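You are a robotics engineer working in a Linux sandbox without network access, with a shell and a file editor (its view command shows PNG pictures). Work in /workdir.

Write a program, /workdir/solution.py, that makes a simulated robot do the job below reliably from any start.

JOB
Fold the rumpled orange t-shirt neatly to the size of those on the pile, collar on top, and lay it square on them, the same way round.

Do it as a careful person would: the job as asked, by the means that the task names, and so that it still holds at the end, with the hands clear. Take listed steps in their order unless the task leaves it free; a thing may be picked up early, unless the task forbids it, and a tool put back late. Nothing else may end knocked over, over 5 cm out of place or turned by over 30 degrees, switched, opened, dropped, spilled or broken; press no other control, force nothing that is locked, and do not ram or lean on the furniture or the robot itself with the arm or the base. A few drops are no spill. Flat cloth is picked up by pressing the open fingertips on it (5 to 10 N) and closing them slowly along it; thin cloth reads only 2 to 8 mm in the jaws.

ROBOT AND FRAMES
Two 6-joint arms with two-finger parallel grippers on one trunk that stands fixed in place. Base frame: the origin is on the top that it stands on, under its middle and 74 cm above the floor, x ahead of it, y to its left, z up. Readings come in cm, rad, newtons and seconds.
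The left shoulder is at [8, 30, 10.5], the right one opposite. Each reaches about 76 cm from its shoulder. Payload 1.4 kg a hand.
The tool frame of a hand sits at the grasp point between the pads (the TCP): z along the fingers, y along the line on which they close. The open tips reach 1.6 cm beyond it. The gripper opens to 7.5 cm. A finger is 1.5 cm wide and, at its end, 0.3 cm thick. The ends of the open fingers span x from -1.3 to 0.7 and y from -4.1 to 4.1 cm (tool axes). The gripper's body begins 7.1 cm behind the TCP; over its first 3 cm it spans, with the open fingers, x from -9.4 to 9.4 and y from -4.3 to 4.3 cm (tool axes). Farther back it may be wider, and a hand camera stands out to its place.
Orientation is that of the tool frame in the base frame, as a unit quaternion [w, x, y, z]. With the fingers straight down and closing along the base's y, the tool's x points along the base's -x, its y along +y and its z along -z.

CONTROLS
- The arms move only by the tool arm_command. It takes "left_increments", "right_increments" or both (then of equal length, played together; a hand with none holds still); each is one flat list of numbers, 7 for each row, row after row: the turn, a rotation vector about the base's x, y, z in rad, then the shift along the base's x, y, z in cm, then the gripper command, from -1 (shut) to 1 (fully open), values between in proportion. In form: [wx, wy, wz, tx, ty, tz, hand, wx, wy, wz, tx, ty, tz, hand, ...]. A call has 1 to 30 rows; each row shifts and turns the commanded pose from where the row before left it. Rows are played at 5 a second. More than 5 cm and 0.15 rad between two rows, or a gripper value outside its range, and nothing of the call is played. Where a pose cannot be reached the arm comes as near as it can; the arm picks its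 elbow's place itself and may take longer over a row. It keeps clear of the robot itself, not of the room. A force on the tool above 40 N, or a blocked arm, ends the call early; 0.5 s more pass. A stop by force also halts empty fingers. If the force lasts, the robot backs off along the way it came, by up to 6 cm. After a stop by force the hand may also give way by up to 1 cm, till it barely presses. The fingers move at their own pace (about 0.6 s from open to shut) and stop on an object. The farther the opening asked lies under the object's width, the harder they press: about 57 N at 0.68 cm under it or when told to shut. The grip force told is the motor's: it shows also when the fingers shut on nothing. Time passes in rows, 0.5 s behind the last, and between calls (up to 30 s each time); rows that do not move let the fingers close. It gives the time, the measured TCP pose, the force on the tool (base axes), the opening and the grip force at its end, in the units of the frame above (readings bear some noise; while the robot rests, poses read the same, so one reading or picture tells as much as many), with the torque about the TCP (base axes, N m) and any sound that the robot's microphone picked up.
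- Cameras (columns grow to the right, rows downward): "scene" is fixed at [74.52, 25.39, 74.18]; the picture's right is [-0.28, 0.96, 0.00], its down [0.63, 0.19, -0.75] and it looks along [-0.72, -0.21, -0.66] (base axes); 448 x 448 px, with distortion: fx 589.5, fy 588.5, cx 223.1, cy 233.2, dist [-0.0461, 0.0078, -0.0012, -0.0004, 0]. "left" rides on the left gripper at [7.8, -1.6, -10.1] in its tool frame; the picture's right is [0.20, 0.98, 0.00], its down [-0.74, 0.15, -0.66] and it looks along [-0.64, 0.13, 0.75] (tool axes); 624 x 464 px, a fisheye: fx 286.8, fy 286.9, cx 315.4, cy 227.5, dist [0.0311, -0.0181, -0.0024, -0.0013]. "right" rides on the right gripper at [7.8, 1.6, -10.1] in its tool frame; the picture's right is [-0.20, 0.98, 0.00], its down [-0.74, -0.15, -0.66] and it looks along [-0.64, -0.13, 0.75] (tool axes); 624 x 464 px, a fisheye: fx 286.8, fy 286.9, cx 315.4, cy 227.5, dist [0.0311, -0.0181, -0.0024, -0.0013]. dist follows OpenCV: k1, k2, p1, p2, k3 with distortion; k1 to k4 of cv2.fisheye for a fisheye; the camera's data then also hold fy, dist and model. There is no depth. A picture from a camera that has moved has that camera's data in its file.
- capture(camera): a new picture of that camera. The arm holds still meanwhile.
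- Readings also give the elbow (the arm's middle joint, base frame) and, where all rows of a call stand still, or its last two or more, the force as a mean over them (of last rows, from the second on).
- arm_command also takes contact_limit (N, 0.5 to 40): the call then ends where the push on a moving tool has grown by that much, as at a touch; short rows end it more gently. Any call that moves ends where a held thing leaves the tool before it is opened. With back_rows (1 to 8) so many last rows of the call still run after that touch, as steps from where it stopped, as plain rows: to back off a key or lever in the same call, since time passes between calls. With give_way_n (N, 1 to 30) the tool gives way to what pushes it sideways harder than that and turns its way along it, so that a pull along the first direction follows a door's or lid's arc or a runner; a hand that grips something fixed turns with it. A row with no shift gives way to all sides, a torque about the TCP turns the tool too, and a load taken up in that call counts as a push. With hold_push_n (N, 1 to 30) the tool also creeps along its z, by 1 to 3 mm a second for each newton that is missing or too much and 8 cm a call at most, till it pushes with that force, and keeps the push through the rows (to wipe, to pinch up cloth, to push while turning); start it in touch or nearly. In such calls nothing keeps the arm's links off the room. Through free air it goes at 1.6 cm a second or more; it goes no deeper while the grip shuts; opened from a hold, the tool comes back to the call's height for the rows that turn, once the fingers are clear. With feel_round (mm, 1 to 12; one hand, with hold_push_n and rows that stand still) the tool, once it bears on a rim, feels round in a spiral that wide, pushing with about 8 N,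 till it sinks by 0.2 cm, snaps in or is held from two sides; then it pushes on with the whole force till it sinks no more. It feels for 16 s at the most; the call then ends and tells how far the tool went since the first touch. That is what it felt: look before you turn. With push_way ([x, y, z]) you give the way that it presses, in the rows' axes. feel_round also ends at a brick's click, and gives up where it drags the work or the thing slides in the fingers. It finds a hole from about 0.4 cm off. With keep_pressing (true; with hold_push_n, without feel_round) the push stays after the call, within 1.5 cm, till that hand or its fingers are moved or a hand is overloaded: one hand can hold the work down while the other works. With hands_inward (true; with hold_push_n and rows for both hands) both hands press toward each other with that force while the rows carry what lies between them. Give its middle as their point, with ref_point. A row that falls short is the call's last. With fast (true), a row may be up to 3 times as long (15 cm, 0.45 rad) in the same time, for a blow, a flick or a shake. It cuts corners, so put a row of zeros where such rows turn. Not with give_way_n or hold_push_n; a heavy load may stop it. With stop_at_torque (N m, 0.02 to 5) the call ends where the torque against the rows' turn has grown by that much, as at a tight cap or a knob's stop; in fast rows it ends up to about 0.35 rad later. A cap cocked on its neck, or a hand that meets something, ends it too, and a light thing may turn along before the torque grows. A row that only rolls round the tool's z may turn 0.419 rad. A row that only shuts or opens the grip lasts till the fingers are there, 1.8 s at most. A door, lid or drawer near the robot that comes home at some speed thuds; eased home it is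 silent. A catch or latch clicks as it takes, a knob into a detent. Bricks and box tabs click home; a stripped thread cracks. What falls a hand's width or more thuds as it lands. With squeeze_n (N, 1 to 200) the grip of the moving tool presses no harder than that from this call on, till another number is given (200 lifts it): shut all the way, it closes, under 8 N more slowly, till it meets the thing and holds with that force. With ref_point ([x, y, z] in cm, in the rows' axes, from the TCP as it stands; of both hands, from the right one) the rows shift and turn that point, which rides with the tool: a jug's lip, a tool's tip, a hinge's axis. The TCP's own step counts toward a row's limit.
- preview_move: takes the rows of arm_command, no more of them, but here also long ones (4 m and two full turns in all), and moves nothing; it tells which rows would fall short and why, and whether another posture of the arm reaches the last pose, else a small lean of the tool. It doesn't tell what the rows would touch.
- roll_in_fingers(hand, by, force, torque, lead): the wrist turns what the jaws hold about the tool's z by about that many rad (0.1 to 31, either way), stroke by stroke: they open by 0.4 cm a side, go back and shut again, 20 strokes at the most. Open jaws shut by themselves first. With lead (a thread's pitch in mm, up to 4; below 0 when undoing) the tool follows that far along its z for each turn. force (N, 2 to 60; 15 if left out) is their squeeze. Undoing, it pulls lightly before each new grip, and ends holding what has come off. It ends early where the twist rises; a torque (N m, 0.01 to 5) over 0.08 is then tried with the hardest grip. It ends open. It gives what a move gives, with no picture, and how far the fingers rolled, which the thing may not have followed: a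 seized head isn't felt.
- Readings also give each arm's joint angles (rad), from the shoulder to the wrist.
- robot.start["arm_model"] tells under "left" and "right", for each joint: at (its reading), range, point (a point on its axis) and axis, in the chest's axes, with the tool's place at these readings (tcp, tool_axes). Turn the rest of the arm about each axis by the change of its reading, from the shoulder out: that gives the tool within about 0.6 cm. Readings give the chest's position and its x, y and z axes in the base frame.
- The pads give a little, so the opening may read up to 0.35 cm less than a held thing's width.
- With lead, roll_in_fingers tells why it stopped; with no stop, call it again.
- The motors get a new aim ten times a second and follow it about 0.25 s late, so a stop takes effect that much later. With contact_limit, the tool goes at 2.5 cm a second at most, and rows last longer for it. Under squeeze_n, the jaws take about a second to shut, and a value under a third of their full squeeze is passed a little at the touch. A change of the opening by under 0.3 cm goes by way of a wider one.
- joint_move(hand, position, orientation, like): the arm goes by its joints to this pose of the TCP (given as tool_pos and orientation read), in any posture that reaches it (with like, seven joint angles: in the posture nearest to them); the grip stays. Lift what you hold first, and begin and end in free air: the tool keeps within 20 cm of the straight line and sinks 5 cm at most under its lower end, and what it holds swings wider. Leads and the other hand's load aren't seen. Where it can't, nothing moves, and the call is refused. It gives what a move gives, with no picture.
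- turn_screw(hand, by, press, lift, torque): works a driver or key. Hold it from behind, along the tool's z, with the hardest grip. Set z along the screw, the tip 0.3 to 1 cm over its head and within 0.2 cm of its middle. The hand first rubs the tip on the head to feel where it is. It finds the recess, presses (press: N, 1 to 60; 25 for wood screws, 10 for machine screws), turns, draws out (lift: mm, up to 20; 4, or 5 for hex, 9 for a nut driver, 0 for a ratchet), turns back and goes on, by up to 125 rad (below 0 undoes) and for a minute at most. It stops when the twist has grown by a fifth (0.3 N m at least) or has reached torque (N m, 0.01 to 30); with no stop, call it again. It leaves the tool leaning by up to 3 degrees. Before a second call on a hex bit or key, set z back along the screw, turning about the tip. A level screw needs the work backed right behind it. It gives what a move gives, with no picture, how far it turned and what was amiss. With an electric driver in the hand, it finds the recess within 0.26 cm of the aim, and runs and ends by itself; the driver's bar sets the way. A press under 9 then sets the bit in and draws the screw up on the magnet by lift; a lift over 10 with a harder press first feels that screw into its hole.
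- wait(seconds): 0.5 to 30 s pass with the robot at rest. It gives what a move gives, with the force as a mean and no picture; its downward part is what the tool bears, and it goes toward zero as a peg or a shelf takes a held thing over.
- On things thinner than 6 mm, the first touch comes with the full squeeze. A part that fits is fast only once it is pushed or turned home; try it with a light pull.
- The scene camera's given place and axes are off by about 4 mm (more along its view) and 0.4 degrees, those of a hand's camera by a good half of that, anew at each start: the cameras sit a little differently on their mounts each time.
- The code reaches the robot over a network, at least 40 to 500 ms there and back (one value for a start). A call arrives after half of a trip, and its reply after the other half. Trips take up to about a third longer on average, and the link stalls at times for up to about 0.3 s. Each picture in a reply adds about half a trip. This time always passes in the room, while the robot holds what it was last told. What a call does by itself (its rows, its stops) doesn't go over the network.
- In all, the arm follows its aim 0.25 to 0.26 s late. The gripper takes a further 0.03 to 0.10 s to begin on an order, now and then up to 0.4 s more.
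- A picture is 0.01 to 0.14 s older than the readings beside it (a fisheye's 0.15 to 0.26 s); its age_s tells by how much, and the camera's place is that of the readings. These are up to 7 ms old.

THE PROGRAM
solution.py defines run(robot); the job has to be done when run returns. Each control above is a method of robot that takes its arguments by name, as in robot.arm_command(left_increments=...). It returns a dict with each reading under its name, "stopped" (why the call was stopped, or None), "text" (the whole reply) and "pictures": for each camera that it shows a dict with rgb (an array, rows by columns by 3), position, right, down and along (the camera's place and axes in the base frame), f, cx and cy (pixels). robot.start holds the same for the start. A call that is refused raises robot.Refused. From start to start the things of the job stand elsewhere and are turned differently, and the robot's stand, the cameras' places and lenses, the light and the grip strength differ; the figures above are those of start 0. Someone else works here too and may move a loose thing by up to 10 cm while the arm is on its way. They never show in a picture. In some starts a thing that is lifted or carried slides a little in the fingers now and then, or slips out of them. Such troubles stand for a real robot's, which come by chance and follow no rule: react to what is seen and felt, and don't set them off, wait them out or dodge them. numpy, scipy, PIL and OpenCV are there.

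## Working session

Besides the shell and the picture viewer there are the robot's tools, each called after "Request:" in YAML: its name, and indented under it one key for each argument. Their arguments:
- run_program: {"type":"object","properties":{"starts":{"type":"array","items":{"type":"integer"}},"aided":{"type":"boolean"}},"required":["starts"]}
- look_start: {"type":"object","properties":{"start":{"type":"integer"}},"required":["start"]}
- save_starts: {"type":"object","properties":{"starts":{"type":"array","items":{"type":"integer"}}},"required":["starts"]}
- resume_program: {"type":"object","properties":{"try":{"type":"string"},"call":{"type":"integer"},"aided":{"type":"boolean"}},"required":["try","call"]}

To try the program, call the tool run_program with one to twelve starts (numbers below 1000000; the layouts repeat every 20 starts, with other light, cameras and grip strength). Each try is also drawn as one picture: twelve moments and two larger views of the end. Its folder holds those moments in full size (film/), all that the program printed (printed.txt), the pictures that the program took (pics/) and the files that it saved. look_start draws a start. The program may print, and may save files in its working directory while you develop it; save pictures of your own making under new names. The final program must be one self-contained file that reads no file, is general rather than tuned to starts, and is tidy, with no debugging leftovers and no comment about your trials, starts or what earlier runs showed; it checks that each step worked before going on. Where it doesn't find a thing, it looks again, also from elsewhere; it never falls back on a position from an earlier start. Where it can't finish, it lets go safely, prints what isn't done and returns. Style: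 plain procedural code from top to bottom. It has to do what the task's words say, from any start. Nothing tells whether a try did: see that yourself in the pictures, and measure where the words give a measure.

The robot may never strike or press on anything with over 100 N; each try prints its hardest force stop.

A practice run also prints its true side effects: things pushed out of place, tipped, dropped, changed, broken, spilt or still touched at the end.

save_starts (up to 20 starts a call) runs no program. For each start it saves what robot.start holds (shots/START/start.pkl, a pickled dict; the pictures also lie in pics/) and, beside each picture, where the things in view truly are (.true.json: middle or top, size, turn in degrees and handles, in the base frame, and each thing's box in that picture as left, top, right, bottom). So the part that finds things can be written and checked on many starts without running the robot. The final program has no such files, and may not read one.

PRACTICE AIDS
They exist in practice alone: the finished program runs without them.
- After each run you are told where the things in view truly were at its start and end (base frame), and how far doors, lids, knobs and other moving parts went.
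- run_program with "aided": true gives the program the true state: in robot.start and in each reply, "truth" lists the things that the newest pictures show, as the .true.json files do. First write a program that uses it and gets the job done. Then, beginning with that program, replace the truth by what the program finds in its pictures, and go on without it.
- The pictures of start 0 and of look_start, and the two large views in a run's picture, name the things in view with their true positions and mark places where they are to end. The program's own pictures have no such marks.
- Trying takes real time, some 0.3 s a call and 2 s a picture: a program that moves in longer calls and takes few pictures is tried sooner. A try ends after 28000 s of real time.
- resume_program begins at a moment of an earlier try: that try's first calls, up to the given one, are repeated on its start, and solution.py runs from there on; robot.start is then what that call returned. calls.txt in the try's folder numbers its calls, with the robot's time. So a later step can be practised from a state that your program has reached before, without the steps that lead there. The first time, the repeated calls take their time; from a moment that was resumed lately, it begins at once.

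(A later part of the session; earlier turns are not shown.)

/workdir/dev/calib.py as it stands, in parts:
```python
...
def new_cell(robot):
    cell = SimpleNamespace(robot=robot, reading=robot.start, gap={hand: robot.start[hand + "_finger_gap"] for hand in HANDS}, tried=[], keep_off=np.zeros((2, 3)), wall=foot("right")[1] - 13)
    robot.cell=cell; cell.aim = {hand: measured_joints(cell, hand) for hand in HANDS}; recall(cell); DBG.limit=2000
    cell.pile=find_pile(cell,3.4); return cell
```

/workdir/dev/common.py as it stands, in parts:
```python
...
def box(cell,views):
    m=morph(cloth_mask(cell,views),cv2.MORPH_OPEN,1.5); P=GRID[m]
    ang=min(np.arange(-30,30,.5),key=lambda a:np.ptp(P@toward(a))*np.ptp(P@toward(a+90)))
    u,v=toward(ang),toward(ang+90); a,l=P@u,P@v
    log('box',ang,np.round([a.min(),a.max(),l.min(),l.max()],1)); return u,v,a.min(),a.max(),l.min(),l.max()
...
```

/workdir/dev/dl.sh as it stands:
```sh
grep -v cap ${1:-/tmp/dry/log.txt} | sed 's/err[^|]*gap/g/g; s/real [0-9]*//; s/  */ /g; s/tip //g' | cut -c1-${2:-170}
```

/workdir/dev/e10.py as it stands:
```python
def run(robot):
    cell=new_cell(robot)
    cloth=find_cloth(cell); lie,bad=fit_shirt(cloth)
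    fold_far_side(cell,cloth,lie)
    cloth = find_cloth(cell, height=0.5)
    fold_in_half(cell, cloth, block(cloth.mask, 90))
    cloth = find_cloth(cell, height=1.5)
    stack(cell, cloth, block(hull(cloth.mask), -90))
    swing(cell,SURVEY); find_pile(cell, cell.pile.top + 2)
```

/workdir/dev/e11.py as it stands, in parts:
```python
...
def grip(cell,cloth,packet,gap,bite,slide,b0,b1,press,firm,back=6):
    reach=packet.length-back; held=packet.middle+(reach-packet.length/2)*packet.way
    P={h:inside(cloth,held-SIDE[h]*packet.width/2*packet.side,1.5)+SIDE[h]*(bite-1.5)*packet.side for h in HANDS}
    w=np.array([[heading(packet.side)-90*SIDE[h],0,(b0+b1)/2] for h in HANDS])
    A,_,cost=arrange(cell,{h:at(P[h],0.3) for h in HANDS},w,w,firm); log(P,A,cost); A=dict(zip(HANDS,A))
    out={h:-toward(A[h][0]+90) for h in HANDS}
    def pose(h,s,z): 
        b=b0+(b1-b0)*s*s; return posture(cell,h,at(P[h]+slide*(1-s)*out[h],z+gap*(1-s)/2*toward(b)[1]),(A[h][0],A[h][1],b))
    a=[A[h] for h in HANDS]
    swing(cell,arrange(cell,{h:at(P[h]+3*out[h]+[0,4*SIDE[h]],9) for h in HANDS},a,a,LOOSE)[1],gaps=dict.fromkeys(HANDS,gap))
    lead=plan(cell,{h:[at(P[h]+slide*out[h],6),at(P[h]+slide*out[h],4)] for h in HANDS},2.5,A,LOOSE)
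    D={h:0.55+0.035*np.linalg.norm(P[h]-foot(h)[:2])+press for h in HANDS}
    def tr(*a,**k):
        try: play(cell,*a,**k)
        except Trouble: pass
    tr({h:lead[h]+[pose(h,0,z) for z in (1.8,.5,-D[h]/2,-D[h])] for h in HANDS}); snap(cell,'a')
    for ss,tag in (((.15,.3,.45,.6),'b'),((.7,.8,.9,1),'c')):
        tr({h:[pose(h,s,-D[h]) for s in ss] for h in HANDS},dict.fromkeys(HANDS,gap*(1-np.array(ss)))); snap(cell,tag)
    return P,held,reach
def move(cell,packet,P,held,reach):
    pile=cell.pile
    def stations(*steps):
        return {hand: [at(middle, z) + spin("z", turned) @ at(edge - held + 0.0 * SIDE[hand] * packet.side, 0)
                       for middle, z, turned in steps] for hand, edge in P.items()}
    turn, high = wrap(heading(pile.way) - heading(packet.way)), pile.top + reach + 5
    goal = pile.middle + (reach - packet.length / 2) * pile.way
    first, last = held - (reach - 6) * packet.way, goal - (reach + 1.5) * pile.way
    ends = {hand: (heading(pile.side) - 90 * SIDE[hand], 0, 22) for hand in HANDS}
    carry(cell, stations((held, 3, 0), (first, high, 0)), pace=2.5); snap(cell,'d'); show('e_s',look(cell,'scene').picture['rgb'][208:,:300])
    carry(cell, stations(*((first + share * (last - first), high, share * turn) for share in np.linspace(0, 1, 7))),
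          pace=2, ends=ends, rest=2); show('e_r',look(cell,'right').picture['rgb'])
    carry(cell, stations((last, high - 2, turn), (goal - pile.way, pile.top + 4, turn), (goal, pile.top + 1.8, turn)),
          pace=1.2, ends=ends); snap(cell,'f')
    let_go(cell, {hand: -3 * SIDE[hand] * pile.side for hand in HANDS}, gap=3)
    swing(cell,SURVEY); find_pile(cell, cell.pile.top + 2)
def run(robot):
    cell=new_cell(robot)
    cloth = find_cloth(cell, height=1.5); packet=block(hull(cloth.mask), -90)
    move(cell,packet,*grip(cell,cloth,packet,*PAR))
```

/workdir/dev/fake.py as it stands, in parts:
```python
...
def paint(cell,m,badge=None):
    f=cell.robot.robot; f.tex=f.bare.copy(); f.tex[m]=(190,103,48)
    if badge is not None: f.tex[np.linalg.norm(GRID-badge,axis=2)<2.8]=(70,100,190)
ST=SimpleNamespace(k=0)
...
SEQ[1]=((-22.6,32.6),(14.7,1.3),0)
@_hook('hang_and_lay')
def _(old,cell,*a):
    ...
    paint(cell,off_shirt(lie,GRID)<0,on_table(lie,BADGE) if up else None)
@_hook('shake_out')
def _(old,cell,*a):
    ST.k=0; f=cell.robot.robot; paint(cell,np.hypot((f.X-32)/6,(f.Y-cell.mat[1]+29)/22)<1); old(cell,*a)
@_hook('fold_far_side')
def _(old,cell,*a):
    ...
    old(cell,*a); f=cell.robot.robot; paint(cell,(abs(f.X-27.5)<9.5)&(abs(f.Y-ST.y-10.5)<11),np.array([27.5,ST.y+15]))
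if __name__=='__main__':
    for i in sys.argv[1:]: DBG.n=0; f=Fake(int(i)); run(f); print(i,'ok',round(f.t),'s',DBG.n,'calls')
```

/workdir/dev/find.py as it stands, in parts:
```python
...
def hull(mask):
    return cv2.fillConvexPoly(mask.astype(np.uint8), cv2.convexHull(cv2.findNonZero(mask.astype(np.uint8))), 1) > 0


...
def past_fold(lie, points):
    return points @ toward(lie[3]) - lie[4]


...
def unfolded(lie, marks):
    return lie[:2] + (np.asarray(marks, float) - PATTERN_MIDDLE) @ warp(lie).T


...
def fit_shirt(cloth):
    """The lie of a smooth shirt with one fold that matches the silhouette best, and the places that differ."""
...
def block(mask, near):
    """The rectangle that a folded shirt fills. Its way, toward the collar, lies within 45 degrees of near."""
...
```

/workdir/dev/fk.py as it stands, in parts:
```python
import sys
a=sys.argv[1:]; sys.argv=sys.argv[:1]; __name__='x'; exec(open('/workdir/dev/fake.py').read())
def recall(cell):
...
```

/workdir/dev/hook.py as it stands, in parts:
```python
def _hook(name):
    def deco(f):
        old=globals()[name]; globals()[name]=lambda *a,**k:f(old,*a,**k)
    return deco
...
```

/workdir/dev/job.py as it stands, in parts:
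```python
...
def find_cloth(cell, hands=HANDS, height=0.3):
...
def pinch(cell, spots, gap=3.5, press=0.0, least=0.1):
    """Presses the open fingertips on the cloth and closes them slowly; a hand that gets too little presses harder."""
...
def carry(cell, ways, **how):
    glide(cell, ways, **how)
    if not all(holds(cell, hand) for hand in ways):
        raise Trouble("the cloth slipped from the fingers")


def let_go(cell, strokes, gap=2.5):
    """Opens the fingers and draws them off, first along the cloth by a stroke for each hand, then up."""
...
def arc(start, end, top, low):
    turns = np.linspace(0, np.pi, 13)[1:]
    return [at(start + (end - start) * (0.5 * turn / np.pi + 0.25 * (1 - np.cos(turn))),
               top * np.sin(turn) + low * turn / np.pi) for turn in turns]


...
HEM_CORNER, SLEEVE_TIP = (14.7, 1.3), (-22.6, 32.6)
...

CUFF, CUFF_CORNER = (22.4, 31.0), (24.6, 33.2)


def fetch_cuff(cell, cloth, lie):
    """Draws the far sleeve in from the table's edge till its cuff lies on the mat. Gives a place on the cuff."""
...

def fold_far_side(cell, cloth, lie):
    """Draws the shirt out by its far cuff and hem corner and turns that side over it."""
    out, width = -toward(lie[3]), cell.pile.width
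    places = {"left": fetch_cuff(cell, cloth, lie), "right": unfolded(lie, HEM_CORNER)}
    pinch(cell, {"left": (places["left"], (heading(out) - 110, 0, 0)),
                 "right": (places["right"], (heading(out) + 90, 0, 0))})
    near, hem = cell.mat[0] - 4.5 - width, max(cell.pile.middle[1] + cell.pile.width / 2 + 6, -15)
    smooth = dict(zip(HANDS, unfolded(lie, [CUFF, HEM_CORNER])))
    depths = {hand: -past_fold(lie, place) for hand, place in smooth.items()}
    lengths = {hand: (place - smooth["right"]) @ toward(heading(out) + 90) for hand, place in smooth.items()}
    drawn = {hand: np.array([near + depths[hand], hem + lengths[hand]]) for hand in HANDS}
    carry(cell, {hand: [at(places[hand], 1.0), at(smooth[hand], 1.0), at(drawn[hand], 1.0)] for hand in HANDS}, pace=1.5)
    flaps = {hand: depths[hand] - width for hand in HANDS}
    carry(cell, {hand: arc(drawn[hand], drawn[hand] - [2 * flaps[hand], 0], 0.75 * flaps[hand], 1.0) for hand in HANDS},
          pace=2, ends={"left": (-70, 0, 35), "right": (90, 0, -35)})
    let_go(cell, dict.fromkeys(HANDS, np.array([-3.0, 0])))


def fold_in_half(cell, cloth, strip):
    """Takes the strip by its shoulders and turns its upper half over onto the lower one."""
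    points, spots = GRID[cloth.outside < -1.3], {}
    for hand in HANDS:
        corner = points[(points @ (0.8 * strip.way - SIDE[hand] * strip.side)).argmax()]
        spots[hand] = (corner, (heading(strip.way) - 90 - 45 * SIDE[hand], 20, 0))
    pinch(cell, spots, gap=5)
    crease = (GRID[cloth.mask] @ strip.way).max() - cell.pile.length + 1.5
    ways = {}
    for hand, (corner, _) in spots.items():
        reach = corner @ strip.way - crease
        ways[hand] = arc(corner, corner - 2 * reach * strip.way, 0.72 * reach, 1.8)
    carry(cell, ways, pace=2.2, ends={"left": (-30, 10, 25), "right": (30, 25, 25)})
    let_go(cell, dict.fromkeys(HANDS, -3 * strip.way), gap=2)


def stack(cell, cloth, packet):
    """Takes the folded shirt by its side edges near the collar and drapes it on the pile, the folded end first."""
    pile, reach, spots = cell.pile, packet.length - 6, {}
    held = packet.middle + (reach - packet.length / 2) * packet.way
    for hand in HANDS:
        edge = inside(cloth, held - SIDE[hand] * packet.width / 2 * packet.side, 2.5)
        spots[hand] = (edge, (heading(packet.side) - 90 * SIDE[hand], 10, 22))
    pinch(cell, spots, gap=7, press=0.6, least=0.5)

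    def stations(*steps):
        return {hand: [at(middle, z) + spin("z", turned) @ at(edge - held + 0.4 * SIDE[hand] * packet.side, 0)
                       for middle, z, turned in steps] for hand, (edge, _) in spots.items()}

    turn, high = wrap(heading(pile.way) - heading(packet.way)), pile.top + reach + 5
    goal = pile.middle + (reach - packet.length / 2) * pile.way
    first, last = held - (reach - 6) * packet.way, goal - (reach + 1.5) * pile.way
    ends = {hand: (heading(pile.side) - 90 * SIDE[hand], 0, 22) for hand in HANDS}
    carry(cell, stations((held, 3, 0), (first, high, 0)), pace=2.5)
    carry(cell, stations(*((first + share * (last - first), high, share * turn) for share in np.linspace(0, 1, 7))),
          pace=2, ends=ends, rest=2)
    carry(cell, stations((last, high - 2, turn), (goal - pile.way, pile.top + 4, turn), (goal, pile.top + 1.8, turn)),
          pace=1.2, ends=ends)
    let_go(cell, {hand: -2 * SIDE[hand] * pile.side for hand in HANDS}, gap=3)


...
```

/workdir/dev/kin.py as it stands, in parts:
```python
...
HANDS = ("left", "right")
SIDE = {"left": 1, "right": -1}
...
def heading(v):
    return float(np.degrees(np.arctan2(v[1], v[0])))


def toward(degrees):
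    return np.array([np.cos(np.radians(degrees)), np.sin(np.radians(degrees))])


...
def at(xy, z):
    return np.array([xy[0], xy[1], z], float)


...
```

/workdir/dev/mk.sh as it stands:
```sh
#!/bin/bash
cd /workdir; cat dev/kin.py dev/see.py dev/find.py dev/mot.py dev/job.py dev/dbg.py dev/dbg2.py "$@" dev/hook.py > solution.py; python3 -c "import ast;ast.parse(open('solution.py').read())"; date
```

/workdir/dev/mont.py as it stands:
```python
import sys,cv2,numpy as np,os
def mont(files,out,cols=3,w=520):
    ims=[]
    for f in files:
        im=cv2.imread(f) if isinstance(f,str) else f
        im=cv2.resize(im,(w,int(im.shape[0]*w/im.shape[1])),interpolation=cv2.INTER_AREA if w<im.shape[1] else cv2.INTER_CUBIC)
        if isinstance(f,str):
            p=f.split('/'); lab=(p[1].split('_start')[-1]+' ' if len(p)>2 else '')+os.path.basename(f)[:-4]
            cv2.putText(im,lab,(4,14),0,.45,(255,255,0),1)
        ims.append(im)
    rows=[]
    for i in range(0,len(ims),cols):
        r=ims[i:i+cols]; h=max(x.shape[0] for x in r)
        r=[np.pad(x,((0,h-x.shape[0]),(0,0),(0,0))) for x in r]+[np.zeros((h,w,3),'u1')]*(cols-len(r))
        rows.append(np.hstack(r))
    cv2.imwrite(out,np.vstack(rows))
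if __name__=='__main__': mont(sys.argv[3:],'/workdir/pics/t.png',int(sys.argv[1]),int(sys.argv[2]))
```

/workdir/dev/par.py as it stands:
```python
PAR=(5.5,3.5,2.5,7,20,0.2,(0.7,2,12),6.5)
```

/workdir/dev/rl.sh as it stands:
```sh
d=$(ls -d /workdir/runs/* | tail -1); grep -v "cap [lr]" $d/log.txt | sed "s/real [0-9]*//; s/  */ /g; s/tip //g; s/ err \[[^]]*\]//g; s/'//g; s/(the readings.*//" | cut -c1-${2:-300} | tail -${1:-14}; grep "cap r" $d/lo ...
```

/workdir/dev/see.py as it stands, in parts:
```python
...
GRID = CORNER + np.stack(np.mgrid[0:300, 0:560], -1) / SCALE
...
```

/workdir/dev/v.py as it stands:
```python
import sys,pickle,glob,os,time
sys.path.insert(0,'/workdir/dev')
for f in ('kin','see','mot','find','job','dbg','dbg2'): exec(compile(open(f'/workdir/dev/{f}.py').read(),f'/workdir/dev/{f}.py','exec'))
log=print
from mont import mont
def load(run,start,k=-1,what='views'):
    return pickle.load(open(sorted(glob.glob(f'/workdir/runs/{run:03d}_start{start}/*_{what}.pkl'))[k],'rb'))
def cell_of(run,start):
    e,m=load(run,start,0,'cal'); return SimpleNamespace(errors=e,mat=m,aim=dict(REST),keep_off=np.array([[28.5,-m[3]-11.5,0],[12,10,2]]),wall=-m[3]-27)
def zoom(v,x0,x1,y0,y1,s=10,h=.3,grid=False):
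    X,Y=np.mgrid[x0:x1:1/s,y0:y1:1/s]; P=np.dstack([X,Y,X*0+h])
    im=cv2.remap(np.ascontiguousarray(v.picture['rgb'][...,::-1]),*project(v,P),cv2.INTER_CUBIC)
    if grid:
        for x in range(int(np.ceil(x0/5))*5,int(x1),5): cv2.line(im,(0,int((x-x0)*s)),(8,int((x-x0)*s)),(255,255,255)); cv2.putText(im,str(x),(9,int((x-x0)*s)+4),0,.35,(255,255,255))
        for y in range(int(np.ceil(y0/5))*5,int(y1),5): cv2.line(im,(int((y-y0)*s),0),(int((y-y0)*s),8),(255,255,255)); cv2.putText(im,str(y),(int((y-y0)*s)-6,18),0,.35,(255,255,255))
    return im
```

```bash
cd /workdir; cat > /tmp/ed.py <<'E'
def sub(f,a,b):
    f='/workdir/dev/'+f+'.py'; s=open(f).read(); assert s.count(a)==1,(f,a,s.count(a)); open(f,'w').write(s.replace(a,b))
def cut(f,a,b,new):
    f='/workdir/dev/'+f+'.py'; s=open(f).read(); i=s.index(a); j=s.index(b,i) if b else len(s); open(f,'w').write(s[:i]+new+s[j:])
E
python3 - <<'E'
exec(open('/tmp/ed.py').read())
cut('job','def fold_far_side','def stack','''def fold_far_side(cell, cloth, lie):
    """Draws the shirt out by its far cuff and hem corner and turns that side over it."""
    out, width = -toward(lie[3]), cell.pile.width
    places = {"left": fetch_cuff(cell, cloth, lie), "right": unfolded(lie, HEM_CORNER)}
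    pinch(cell, {"left": (places["left"], (heading(out) - 110, 0, 0)),
                 "right": (places["right"], (heading(out) + 90, 0, 0))})
    smooth = {"left": unfolded(lie, CUFF) - 1.4 * out, "right": places["right"] - 0.4 * out}
    corner = np.array([cell.mat[0] - 11.5 - width, max(cell.pile.middle[1] + width / 2 + 7.5, -11)])
    draws, turns = {}, {}
    for hand, place in smooth.items():
        depth, length = -past_fold(lie, place), (place - smooth["right"]) @ toward(heading(out) + 90)
        drawn = corner + depth * toward(SLANT) + length * toward(SLANT + 90)
        draws[hand] = [at(places[hand], 1), at(place, 1), at(drawn, 1)]
        turns[hand] = arc(drawn, drawn - 2 * (depth - width) * toward(SLANT), 0.75 * (depth - width), 1)
    carry(cell, draws, pace=1.5)
    carry(cell, turns, pace=2, ends={"left": (SLANT - 70, 0, 35), "right": (SLANT + 90, 0, -35)})
    let_go(cell, dict.fromkeys(HANDS, -3 * toward(SLANT)))


def fold_in_half(cell, cloth, strip):
    """Takes the strip by its shoulders, draws it straight and turns its upper half over onto the lower one."""
    points, spots = GRID[cloth.outside < -1.3], {}
    for hand in HANDS:
        corner = points[(points @ (0.8 * strip.way - SIDE[hand] * strip.side)).argmax()]
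        spots[hand] = (corner, (heading(strip.way) - 90 - 45 * SIDE[hand], 20, 0))
    pinch(cell, spots, gap=5)
    crease = (GRID[cloth.mask] @ strip.way).max() - cell.pile.length + 1.5
    draws, turns = {}, {}
    for hand, (corner, _) in spots.items():
        reach, drawn = corner @ strip.way - crease, corner + 4 * strip.way
        draws[hand] = [at(corner, 1), at(drawn, 1.5)]
        turns[hand] = arc(drawn, drawn - 2 * reach * strip.way, 0.72 * reach, 1.8)
    carry(cell, draws, pace=1.5)
    carry(cell, turns, pace=2.2, ends={"left": (SLANT - 30, 10, 25), "right": (SLANT + 30, 25, 25)})
    let_go(cell, dict.fromkeys(HANDS, -3 * strip.way), gap=2)


''')
sub('job','CUFF, CUFF_CORNER = (22.4, 31.0), (24.6, 33.2)\n','CUFF, CUFF_CORNER = (22.4, 31.0), (24.6, 33.2)\nSLANT = -12\n')
sub('job','block(cloth.mask, 90)','block(cloth.mask, SLANT + 90)')
sub('job','block(hull(cloth.mask), -90)','block(hull(cloth.mask), SLANT - 90)')
sub('e11','{h:at(P[h],0.3) for h in HANDS}','{h:at(P[h],-2) for h in HANDS}')
E
cat > dev/e12.py <<'E'

def run(robot):
    cell=new_cell(robot)
    cloth=find_cloth(cell); lie,bad=fit_shirt(cloth)
    fold_far_side(cell,cloth,lie)
    cloth = find_cloth(cell, height=0.5)
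    fold_in_half(cell, cloth, block(cloth.mask, 80))
    cloth = find_cloth(cell, height=1.5); packet=block(hull(cloth.mask), -100)
    move(cell,packet,*grip(cell,cloth,packet,*PAR))
E
python3 - <<'E'
exec(open('/tmp/ed.py').read())
cut('fake',"@_hook('fold_far_side')","if __name__","""def box(f,l,mid):
    d=GRID-mid; return (abs(d@toward(SLANT))<9.5)&(abs(d@toward(SLANT+90))<l/2)
@_hook('fold_far_side')
def _(old,cell,*a):
    old(cell,*a); f=cell.robot.robot; ST.o=np.array([13.5,-11])+9.5*toward(SLANT); paint(cell,box(f,41,ST.o+19.2*toward(SLANT+90))|(np.linalg.norm(GRID-ST.o-36*toward(SLANT+90),axis=2)<6))
@_hook('fold_in_half')
def _(old,cell,*a):
    old(cell,*a); f=cell.robot.robot; paint(cell,box(f,22,ST.o+12*toward(SLANT+90)),ST.o+16*toward(SLANT+90))
""")
E
dev/mk.sh; python3 dev/fake.py 0; dev/dl.sh | sed -n '/== fold_far/,$p' | tail -34 | head -27; dev/mk.sh dev/calib.py dev/par.py dev/e11.py dev/e12.py
```

```text
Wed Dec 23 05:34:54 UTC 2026
0 ok 268 s 127 calls
# 98 t 190.8 rows 26 | l [39.2 17. 9. ] [-116 0 0] g 3.5 | r [ 33.9 -15.9 9. ] [84 0 0] g 3.5 
# 99 t 193.8 rows 11 | l [39.2 17. -1.6] [-116 0 0] g 0.6 | r [ 33.9 -15.9 -1.4] [84 0 0] g 0.6 
# 100 t 196.6 rows 10 | l [48.6 12. 1. ] [-116 0 0] g 0.6 | r [ 35.7 -15.6 1. ] [84 0 0] g 0.6 
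# 101 t 200.6 rows 16 | l [25.7 16.8 1. ] [-86 3 35] g 0.6 | r [ 26.3 -13.6 1. ] [ 81 3 -34] g 0.6 
# 102 t 202.0 rows 3 | l [24.5 17.1 1.2] [-87 3 34] g 2.5 | r [ 25.1 -13.3 1.2] [ 81 3 -34] g 2.5 
# 103 t 204.4 rows 8 | l [21.5 17.7 8.7] [-88 4 33] g 2.5 | r [ 22.1 -12.7 8.7] [ 82 4 -34] g 2.5 
# 104 t 210.0 rows 24 | l [30.1 17.8 39.1] [ 69 -18 -48] g 0.6 | r [22.5 -9.1 39.8] [-40 -15 51] g 0.6 
cloth 790 printed 0.0
block [26.89 6.23] 78.25 [41.59 18.97 1. 1.55]
== fold_in_half 107
pinch [array([38.4, 22.8]), array([23. , 26.2])] [[-57.0, 20.0, 0.0], [40.0, 32.0, 0.0]] 0.09
# 108 t 214.2 rows 17 | l [40.4 26.4 9. ] [-56 21 1] g 5.0 | r [21. 22.6 9. ] [41 32 1] g 5.0 
ROOM -1.2 [((30, 4), -1.2), ((30, 4), 0.1)]
# 109 t 217.8 rows 14 | l [38.4 22.8 -1.5] [-57 20 0] g 0.6 | r [23. 26.2 -2.4] [40 32 0] g 0.6 
# 110 t 219.6 rows 5 | l [39.2 26.7 1.5] [-57 20 0] g 0.6 | r [23.8 30.1 1.5] [44 40 5] g 0.6 
# 111 t 224.6 rows 21 | l [31.9 -8.3 1.8] [-55 19 21] g 0.6 | r [16.5 -5.2 1.8] [13 27 18] g 0.6 
# 112 t 226.0 rows 3 | l [31.7 -9.2 2. ] [-55 19 20] g 2.0 | r [16.3 -6.2 2. ] [12 27 15] g 2.0 
# 113 t 228.4 rows 8 | l [ 31.1 -12.2 9.5] [-58 23 17] g 2.0 | r [15.6 -9.1 9.5] [ 6 25 4] g 2.0 
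# 114 t 233.0 rows 19 | l [30.1 17.8 39.1] [ 69 -18 -48] g 0.6 | r [22.5 -9.1 39.8] [-40 -15 51] g 0.6 
cloth 402 printed 29.92
block [25.22 -0.91] -101.75 [22.08 18.78 1. 0.33]
== stack 117
pinch [array([17.6, -4.2]), array([30.8, -7.2])] [[-102.0, 10.0, 22.0], [78.0, 10.0, 22.0]] 0.0
# 118 t 238.6 rows 24 | l [15.6 0.2 9. ] [-102 10 22] g 7.0 | r [ 32.8 -11.6 9. ] [75 13 18] g 7.0 
# 119 t 242.8 rows 17 | l [17.6 -4.2 -2.2] [-102 10 22] g 0.6 | r [30.8 -7.2 -2.1] [78 10 22] g 0.6 
# 120 t 245.8 rows 11 | l [20. 5.6 21.1] [-102 10 22] g 0.6 | r [32.5 2.8 21.1] [63 29 15] g 0.6 
# 121 t 251.0 rows 22 | l [ 41.5 -21.3 21.1] [-168 -6 44] g 0.6 | r [ 41.3 -34. 21.1] [-9 20 10] g 0.6 
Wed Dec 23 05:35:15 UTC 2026
```

Request:
resume_program:
  try: "018_start1"
  call: 98
  aided: true

```text
start 1: the program ran to its end; ended at 351 s after 62 calls; force stops 0; side effects: none; picture: runs/021_start1/film.png
truly, at the start (base frame, cm): orange t-shirt middle [23.8, 15.3, 2.4], its own corners (two of the hem, then the upper outer ends) [[23.1, 18.2, 0.1], [21.9, 16.0, 0.1], [26.2, 10.4, 0.1], [15.7, 16.7, 0.7]], the middle of its top edge [29.9, 15.3, 1.0], 23% lying open; folded orange t-shirt middle [28.5, -27.5, 3.1], turned 91.0 degrees; folded orange t-shirt middle [27.5, -27.9, 1.0], turned 89.0 degrees; cool pack middle [36.2, 50.5, 0.8], turned -179.0 degrees; test strip box middle [24.2, 50.7, 0.9], turned 178.0 degrees; blue mailer left inner wall middle [27.6, 61.5, 0.2], turned to 0.0 degrees (shut 90.0, open 0.0); blue mailer left wall top middle [27.6, 65.1, 0.2], turned to 0.0 degrees (shut 90.0, open 0.0); blue mailer left front ear middle [37.0, 69.8, 0.2], turned to -0.0 degrees (shut 90.0, open 0.0); blue mailer left outer wall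 middle [27.6, 68.8, 0.2], turned to 0.0 degrees (shut 90.0, open 0.0)
truly, at the end (base frame, cm): orange t-shirt middle [31.2, -26.8, 5.9], its own corners (two of the hem, then the upper outer ends) [[32.9, -21.1, 4.3], [25.5, -21.3, 4.3], [31.2, -27.6, 4.3], [34.5, -36.0, 4.2]], the middle of its top edge [18.1, -28.4, 4.3], 29% lying open; folded orange t-shirt middle [28.5, -27.5, 3.1], turned 91.0 degrees; folded orange t-shirt middle [27.5, -27.9, 1.0], turned 89.0 degrees
truly, parts that move: blue mailer left inner wall turns from 90 (shut) to 0 (open) degrees: 0 at the start, 0 to 0 on the way, 0 at the end; blue mailer left wall top turns from 90 (shut) to 0 (open) degrees: 0 at the start, 0 to 0 on the way, 0 at the end; blue mailer left front ear turns from 90 (shut) to 0 (open) degrees: -0 at the start, -0 to -0 on the way, -0 at the end; blue mailer left outer wall turns from 90 (shut) to 0 (open) degrees: 0 at the start, 0 to 0 on the way, 0 at the end; blue mailer left back ear turns from 90 (shut) to 0 (open) degrees: 0 at the start, 0 to 0 on the way, 0 at the end; blue mailer left lid wing turns from 90 (shut) to 0 (open) degrees: 0 at the start, 0 to 0 on the way, 0 at the end
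```

```bash
cd /workdir; dev/rl.sh 37 | grep -v "rows 2[0-9] | l \[30\.\|rows [23] | l \[30\."; d=$(ls -d runs/* | tail -1); python3 dev/mont.py 5 340 $d/*_[a-f]_?.jpg $(ls $d/*_top.jpg | tail -3)
```

```text
# 21 t 270.2 rows 17 | l [24.9 16.5 1.6] [-86 1 33] F [2 0 2] gap 0.28 | r [ 26.8 -14. 1.4] [ 79 1 -32] F [2 2 0] gap 0.28
# 22 t 271.5 rows 3 | l [23.8 16.7 1.5] [-88 1 31] F [ 2 -2 -1] gap 2.48 | r [ 25.7 -13.6 1.6] [ 79 2 -32] F [1 3 0] gap 2.49
# 23 t 274.3 rows 9 | l [20.5 17.6 8.6] [-90 0 30] F [ 2 2 -3] gap 2.48 | r [ 22.5 -13.4 8.8] [ 80 2 -32] F [ 0 -1 -3] gap 2.49
# 27 cap scene {centre: [26.2, 7.4, 0.8], corners: [[37.8, 24.7, 0.5], [21.3, 27.0, 0.8], [14.4, -13.1, 1.1], [30.6, -16.1, 0.2]], top_z: 3.2, own_corners: [[25.8, -14.3, 1.4], [19.1, -13.1, 0.7], [32.6, 16.7, 1.2], [22.5, 18.2, 2.1]], lies_open: 0.51, neck: [31.1, 26.2, 0.2]}
cloth 790 printed 1.68
block [26.1 6.17] 78.75 [42.12 18.78 1. 0.87]
== fold_in_half 27
pinch [array([37.8, 23.4]), array([22.2, 26. ])] [[-56.0, 20.0, 0.0], [40.0, 31.0, 0.0]] 0.08
# 28 t 285.0 rows 17 | l [39.9 27. 9.8] [-56 21 0] F [1 0 3] gap 5.03 | r [19.8 22. 10. ] [39 31 2] F [-1 -6 -1] gap 4.95
ROOM -1.3 [((30, 4), -1.3), ((30, 4), 0.0)]
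# 29 t 294.3 rows 14 | l [37.8 22.9 0.3] [-56 21 -2] F [-1 0 10] gap 0.28 | r [22.9 26.8 0.7] [38 35 2] F [ 0 -5 3] gap 0.32
# 30 t 296.1 rows 5 | l [38.2 27.2 1.7] [-56 20 -1] F [-3 -1 -3] gap 0.28 | r [23.1 29.4 2.5] [42 39 5] F [2 2 1] gap 0.32
# 31 t 301.7 rows 21 | l [31.3 -8.1 2.7] [-57 19 21] F [-1 2 2] gap 0.28 | r [16.5 -4.4 2.8] [11 30 18] F [3 1 2] gap 0.32
# 32 t 303.5 rows 3 | l [31.5 -8.8 2.5] [-57 20 22] F [-2 5 -1] gap 2.04 | r [15.7 -5.8 2.2] [11 27 15] F [ 1 -1 1] gap 2.04
# 33 t 306.1 rows 8 | l [ 30.9 -12.1 9.6] [-60 23 20] F [-2 5 -3] gap 2.04 | r [15. -8.8 9.8] [ 4 27 4] F [-1 -2 -3] gap 2.04
# 34 t 310.6 rows 19 | l [30.8 17.8 38.8] [ 70 -16 -48] F [ 1 -1 2] gap 0.28 | r [22.5 -9.2 39.7] [-42 -16 50] F [0 1 0] gap 0.25
# 37 cap scene {centre: [24.6, -1.2, 1.3], corners: [[35.3, 6.5, 1.8], [17.8, 9.2, 2.3], [13.7, -8.3, 1.0], [30.9, -12.8, 2.3]], top_z: 3.9, own_corners: [[25.8, -10.7, 1.1], [19.1, -9.2, 0.6], [27.7, -4.4, 1.6], [21.4, -0.6, 0.6]], lies_open: 0.26, neck: [24.0, -11.8, 0.4]}
cloth 398 printed 66.72
block [24.5 -1.99] -101.25 [21.49 19.5 0.99 0.31]
{left: array([17.56, -4.59]), right: array([29.44, -7.61])} [[-101.25 0. 13.5 ]
 [ 78.75 0. 13.5 ]] 0.0
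# 38 t 316.9 rows 24 | l [14.7 -0. 9.7] [-100 1 13] F [0 0 1] gap 5.48 | r [ 32.3 -12.4 10. ] [77 3 11] F [ 0 -1 2] gap 5.5
# 39 t 318.9 rows 7 | l [15.2 -4.4 0.2] [-101 0 7] F [ 0 -3 10] gap 5.48 | r [31.8 -8.2 0.3] [79 0 8] F [5 2 9] gap 5.5
# 42 t 321.4 rows 4 | l [16.9 -4.7 0.2] [-101 0 13] F [ 0 -4 10] gap 2.1 | r [30.3 -8. 0.4] [78 0 12] F [-2 -2 7] gap 2.04
# 45 t 323.1 rows 4 | l [17.9 -5.1 0.3] [-102 1 21] F [-1 -2 9] gap 0.65 | r [29.4 -7.9 0.6] [78 0 19] F [-2 -2 8] gap 0.45
# 48 t 326.4 rows 11 | l [19.2 4.2 23.2] [-107 7 25] F [ 0 -1 -3] gap 0.63 | r [31.2 1. 23. ] [61 28 13] F [-2 -1 -4] gap 0.44
# 51 cap scene {centre: [25.2, 4.9, 18.4], corners: [[34.6, 5.2, 22.6], [20.5, 14.7, 16.8], [16.0, 0.2, 23.5], [30.4, -3.7, 22.3]], top_z: 26.8, own_corners: [[17.9, -1.9, 4.3], [18.3, 0.4, 19.6], [24.2, 3.7, 14.1], [31.7, 1.4, 14.2]], lies_open: 0.17, neck: [24.6, -1.6, 20.0]}
# 52 t 332.1 rows 21 | l [ 40.5 -20.9 23.5] [-169 -6 45] F [-4 4 -4] gap 0.62 | r [ 39.9 -33.5 23.9] [-11 23 11] F [-2 1 -3] gap 0.43
# 54 t 338.0 rows 22 | l [ 24.9 -21.6 6.6] [-179 -1 23] F [ 1 -1 1] gap 0.6 | r [ 23.6 -33.6 6. ] [ 7 -2 10] F [-2 3 0] gap 0.43
# 57 t 339.6 rows 3 | l [ 24.6 -20.2 5.4] [-180 0 22] F [ 1 -5 1] gap 3.02 | r [ 23.4 -35. 5.9] [ 9 -4 7] F [-2 2 0] gap 2.99
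# 58 t 342.0 rows 8 | l [ 24.4 -16.8 12.5] [-180 0 21] F [-1 2 -2] gap 3.02 | r [ 23.4 -38.1 12.9] [14 -5 -4] F [ 0 0 -1] gap 2.99
# 59 t 348.7 rows 30 | l [31. 16.3 37.1] [ 58 -7 -48] F [ 0 -2 0] gap 3.02 | r [ 24.3 -10.4 37.3] [-43 -10 47] F [-1 0 -3] gap 2.99
block [ 28.66 -27.67] 178.007152846464 [23.64 19.48 0.96 0.94]
pile 5.4 [ 32.35 -28.29]
# 62 cap right {centre: [31.2, -26.8, 5.9], corners: [[40.4, -34.4, 5.4], [39.1, -18.3, 4.8], [19.4, -19.0, 4.2], [18.8, -35.7, 5.3]], top_z: 9.4, own_corners: [[32.9, -21.1, 4.3], [25.5, -21.3, 4.3], [31.2, -27.6, 4.3], [34.5, -36.0, 4.2]], lies_open: 0.29, neck: [18.1, -28.4, 4.3]}
```

View /workdir/pics/t.png

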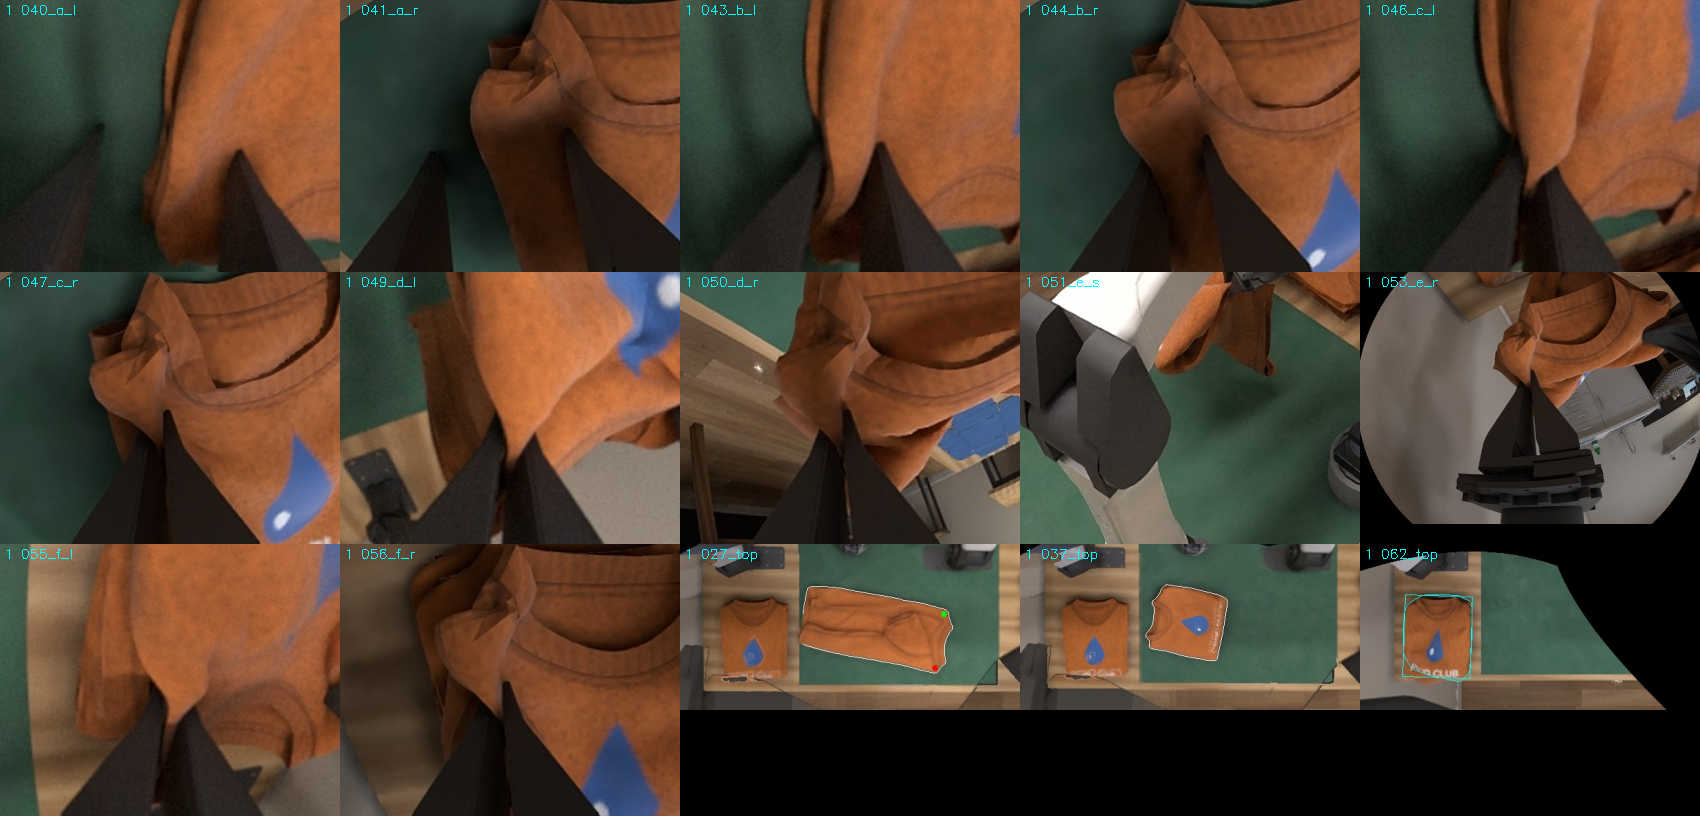

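```bash
cd /workdir; grep -n "" runs/021_start1/calls.txt | sed -n '133,138p'; python3 - <<'E'
exec(open('/tmp/ed.py').read())
sub('e11',"    let_go(cell, {hand: -3 * SIDE[hand] * pile.side for hand in HANDS}, gap=3)","    let_go(cell, {hand: -5 * SIDE[hand] * pile.side for hand in HANDS}, gap=3)")
sub('e11',"block(hull(cloth.mask), -90)","block(hull(cloth.mask), -100)")
sub('e11',"(goal, pile.top + 1.8, turn)","(goal, pile.top + 1.0, turn)")
E
echo "PAR=(6.8,4.8,3.3,7,28,0.3,(0.7,2,12),6.5)" > dev/par.py; dev/mk.sh dev/calib.py dev/par.py dev/e11.py; cat > dev/res.py <<'E'
exec(open('/workdir/dev/v.py').read())
d=sorted(glob.glob('/workdir/runs/*'))[-1]; ims=[cv2.imread(f) for f in sorted(glob.glob(d+'/*_[%s]_?.jpg'%sys.argv[1]))]
v=pickle.load(open(sorted(glob.glob(d+'/*_pile.pkl'))[-1],'rb')); y=-27.5+float(sys.argv[2]); ims.append(zoom(v,13,45,y-16,y+16,14,6,True))
f=cv2.imread(d+'/film.png'); ims.append(f[650:900,250:520])
mont(ims,'/workdir/pics/t.png',4,400)
E
```

```text
133:133 310.6 s capture
134:134 310.8 s capture
135:135 311.0 s capture
136:136 316.9 s arm_command
137:137 318.9 s arm_command
138:138 319.0 s capture
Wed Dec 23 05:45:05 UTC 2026
```

Request:
resume_program:
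  try: "021_start1"
  call: 135
  aided: true

```text
start 1: the program ran to its end; ended at 355 s after 32 calls; force stops 0; side effects: none; picture: runs/022_start1/film.png
truly, at the start (base frame, cm): orange t-shirt middle [23.8, 15.3, 2.4], its own corners (two of the hem, then the upper outer ends) [[23.1, 18.2, 0.1], [21.9, 16.0, 0.1], [26.2, 10.4, 0.1], [15.7, 16.7, 0.7]], the middle of its top edge [29.9, 15.3, 1.0], 23% lying open; folded orange t-shirt middle [28.5, -27.5, 3.1], turned 91.0 degrees; folded orange t-shirt middle [27.5, -27.9, 1.0], turned 89.0 degrees; cool pack middle [36.2, 50.5, 0.8], turned -179.0 degrees; test strip box middle [24.2, 50.7, 0.9], turned 178.0 degrees; blue mailer left inner wall middle [27.6, 61.5, 0.2], turned to 0.0 degrees (shut 90.0, open 0.0); blue mailer left wall top middle [27.6, 65.1, 0.2], turned to 0.0 degrees (shut 90.0, open 0.0); blue mailer left front ear middle [37.0, 69.8, 0.2], turned to -0.0 degrees (shut 90.0, open 0.0); blue mailer left outer wall middle [27.6, 68.8, 0.2], turned to 0.0 degrees (shut 90.0, open 0.0)
truly, at the end (base frame, cm): orange t-shirt middle [29.1, -28.8, 5.5], its own corners (two of the hem, then the upper outer ends) [[19.9, -32.7, 4.9], [21.2, -23.5, 4.8], [26.7, -32.2, 5.7], [29.0, -25.4, 5.1]], the middle of its top edge [18.4, -30.8, 4.3], 27% lying open; folded orange t-shirt middle [28.5, -27.5, 3.1], turned 91.0 degrees; folded orange t-shirt middle [27.5, -27.9, 1.0], turned 89.0 degrees
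truly, parts that move: blue mailer left inner wall turns from 90 (shut) to 0 (open) degrees: 0 at the start, 0 to 0 on the way, 0 at the end; blue mailer left wall top turns from 90 (shut) to 0 (open) degrees: 0 at the start, 0 to 0 on the way, 0 at the end; blue mailer left front ear turns from 90 (shut) to 0 (open) degrees: -0 at the start, -0 to -0 on the way, -0 at the end; blue mailer left outer wall turns from 90 (shut) to 0 (open) degrees: 0 at the start, 0 to 0 on the way, 0 at the end; blue mailer left back ear turns from 90 (shut) to 0 (open) degrees: 0 at the start, 0 to 0 on the way, 0 at the end; blue mailer left lid wing turns from 90 (shut) to 0 (open) degrees: 0 at the start, 0 to 0 on the way, 0 at the end
```

```bash
cd /workdir; dev/rl.sh 18 | grep -v "l \[3[01]\.[0-9]* 1[67]"; python3 dev/res.py cef 0
```

```text
block [24.51 -1.98] -101.25 [21.48 19.5 0.99 0.31]
{left: array([18.84, -4.84]), right: array([28.16, -7.36])} [[-101.25 0. 17.5 ]
 [ 78.75 0. 17.5 ]] 0.0
# 8 t 320.2 rows 24 | l [15.6 -0.3 9.3] [-99 1 18] F [0 0 0] gap 6.78 | r [ 31. -12. 9.8] [76 4 13] F [-1 -2 1] gap 6.8
# 9 t 322.4 rows 8 | l [15.3 -4.5 0.3] [-100 1 8] F [ 0 -5 12] gap 6.78 | r [31.3 -8. 0.3] [79 0 7] F [4 3 9] gap 6.78
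# 12 t 324.4 rows 4 | l [16.7 -4.8 0.2] [-100 1 15] F [-3 1 10] gap 2.73 | r [29.4 -7.8 0.4] [78 0 13] F [-3 -3 8] gap 2.73
# 15 t 326.2 rows 4 | l [19.1 -5.5 0.2] [-101 1 32] F [-3 -1 9] gap 0.87 | r [28.2 -7.7 0.6] [78 0 27] F [ 0 -2 8] gap 0.84
# 18 t 329.5 rows 11 | l [20.3 3.9 22.7] [-104 3 31] F [-1 0 -3] gap 0.79 | r [30. 1.2 22.8] [53 26 23] F [-2 -1 -4] gap 0.76
# 21 cap scene {centre: [26.6, 5.1, 20.3], corners: [[37.0, 6.9, 18.0], [21.5, 14.9, 17.2], [17.1, -0.3, 25.6], [29.1, -4.0, 22.7]], top_z: 26.9, own_corners: [[27.2, -2.0, 18.9], [21.3, -0.4, 20.7], [28.8, 3.6, 23.0], [24.9, 6.8, 20.5]], lies_open: 0.17, neck: [25.6, -2.5, 19.2]}
# 22 t 335.4 rows 21 | l [ 40.2 -22.7 23.3] [-168 -6 49] F [ 0 -2 1] gap 0.78 | r [ 39.8 -32.1 23.7] [-12 22 15] F [-3 2 -3] gap 0.51
# 24 t 341.1 rows 22 | l [ 24.6 -23.1 5.7] [-179 0 25] F [0 3 2] gap 0.78 | r [ 23.9 -32.3 5.4] [ 5 0 13] F [-1 1 5] gap 0.51
# 27 t 342.9 rows 3 | l [ 24.5 -22.1 4.9] [-179 0 24] F [ 3 -8 1] gap 2.98 | r [ 23.4 -33.6 5.1] [ 6 -2 9] F [-2 1 1] gap 2.96
# 28 t 345.7 rows 9 | l [ 24. -16.1 11. ] [-179 0 21] F [-1 1 -2] gap 2.98 | r [ 23.3 -38.7 11.9] [16 -8 -7] F [-2 0 -3] gap 2.96
block [ 28.5 -28.95] 177.70392957132083 [23.6 21.63 0.98 0.84]
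pile 5.4 [ 31.83 -29.9 ]
# 32 cap right {centre: [29.1, -28.8, 5.5], corners: [[38.4, -37.4, 6.1], [37.4, -19.9, 6.3], [18.5, -20.7, 6.7], [19.0, -38.4, 5.0]], top_z: 8.8, own_corners: [[19.9, -32.7, 4.9], [21.2, -23.5, 4.8], [26.7, -32.2, 5.7], [29.0, -25.4, 5.1]], lies_open: 0.27, neck: [18.4, -30.8, 4.3]}
```

View /workdir/pics/t.png

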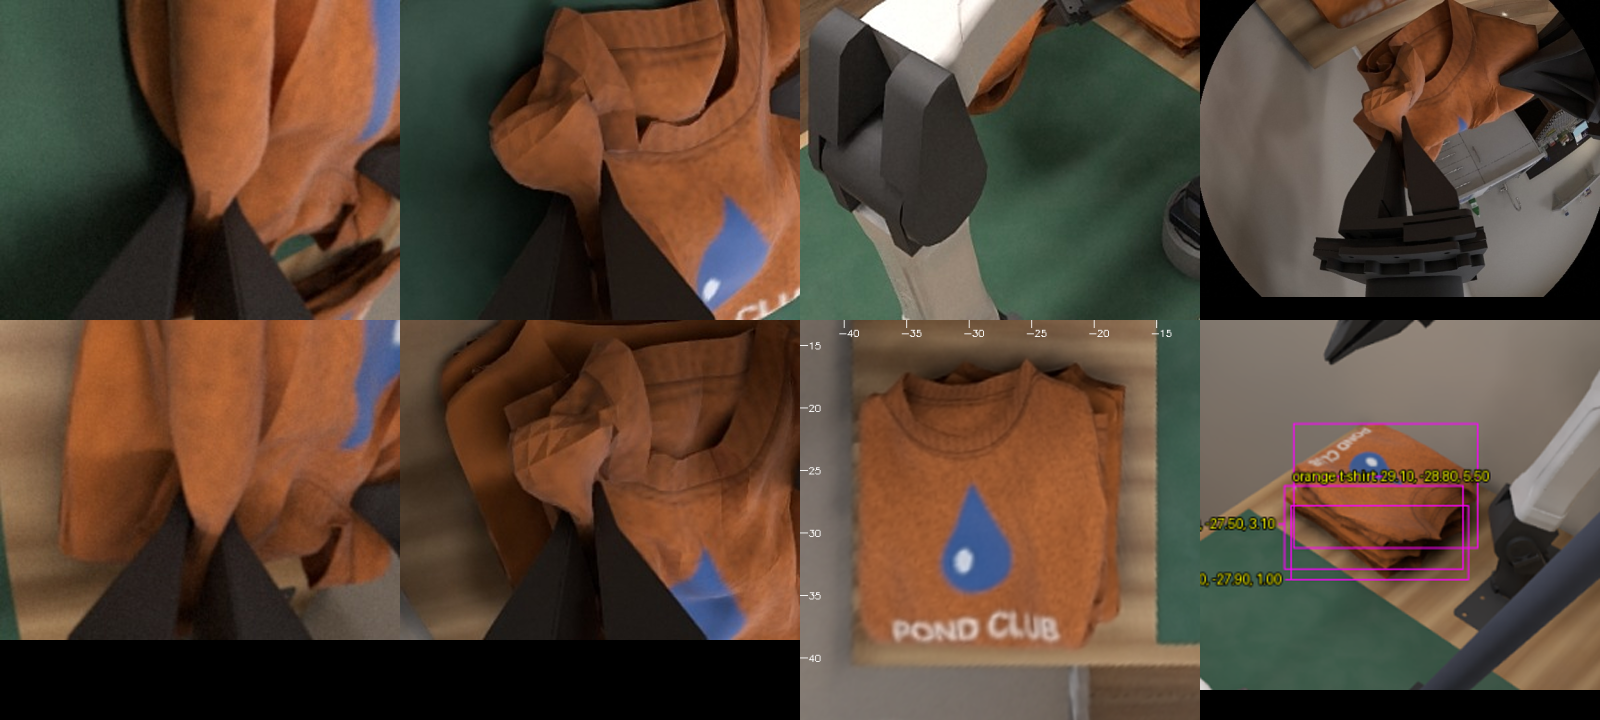

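```bash
cd /workdir; cat > dev/seq.py <<'E'
import sys,glob,cv2,numpy as np
r=int(sys.argv[1]); W=int(sys.argv[2]); C=int(sys.argv[3]); rows=[]
for s in sys.argv[4:]:
    fs=sorted(glob.glob(f'/workdir/runs/{r:03d}_start{s}/*_top.jpg'))[1:]; ims=[]
    for f in fs:
        im=cv2.imread(f)[10:225]; im=im[:,:360] if glob.glob(f[:-7]+'pile.pkl') else im[:,125:485]; im=cv2.resize(im,(W,W*215//360),interpolation=cv2.INTER_AREA); cv2.putText(im,s+':'+f[-11:-8],(2,11),0,.4,(255,255,0)); ims.append(im)
    ims+=[ims[0]*0]*(-len(ims)%C); rows+=[np.hstack(ims[i:i+C]) for i in range(0,len(ims),C)]
cv2.imwrite('/workdir/pics/t.png',np.vstack(rows))
E
python3 dev/seq.py 18 230 8 2 8 13; for s in 2 8 13; do echo S$s; grep -E "^(fit|hold|==|cloth)" runs/018_start$s/log.txt | sed 's/^fit \[[^]]*\]/bad/; s/creases.*//; s/^hold (\([^,]*\),.*/r\1/; s/printed.*//; s/cloth /A/; s/== //; s/hang_and_lay/lay/; s/shake_out/SH/' | tr '\n' ' '; echo; done
```

```text
S2
spread 21 A348  SH 25 A539  lay 35 A1058  bad 23  rNone SH 47 put_down 49 spread 51 A1058  bad 23  rNone SH 55 put_down 57 spread 59 A1059  bad 23  rNone SH 63 put_down 65 
S8
spread 21 A344  SH 25 A421  lay 36 A535  SH 48 A471  lay 58 A552  SH 71 A314  lay 81 A564  SH 95 A363  lay 105 A487  SH 119 A386  lay 129 A508  SH 143 A356  put_down 151 spread 156 A308  SH 160 A465  lay 170 A636  bad 48  r0 lay 184 
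S13
spread 21 A346  SH 25 put_down 28 spread 32 A347  SH 36 A465  lay 46 A818  bad 44  rNone SH 58 put_down 60 spread 62 A819  bad 45  rNone SH 66 put_down 68 
```

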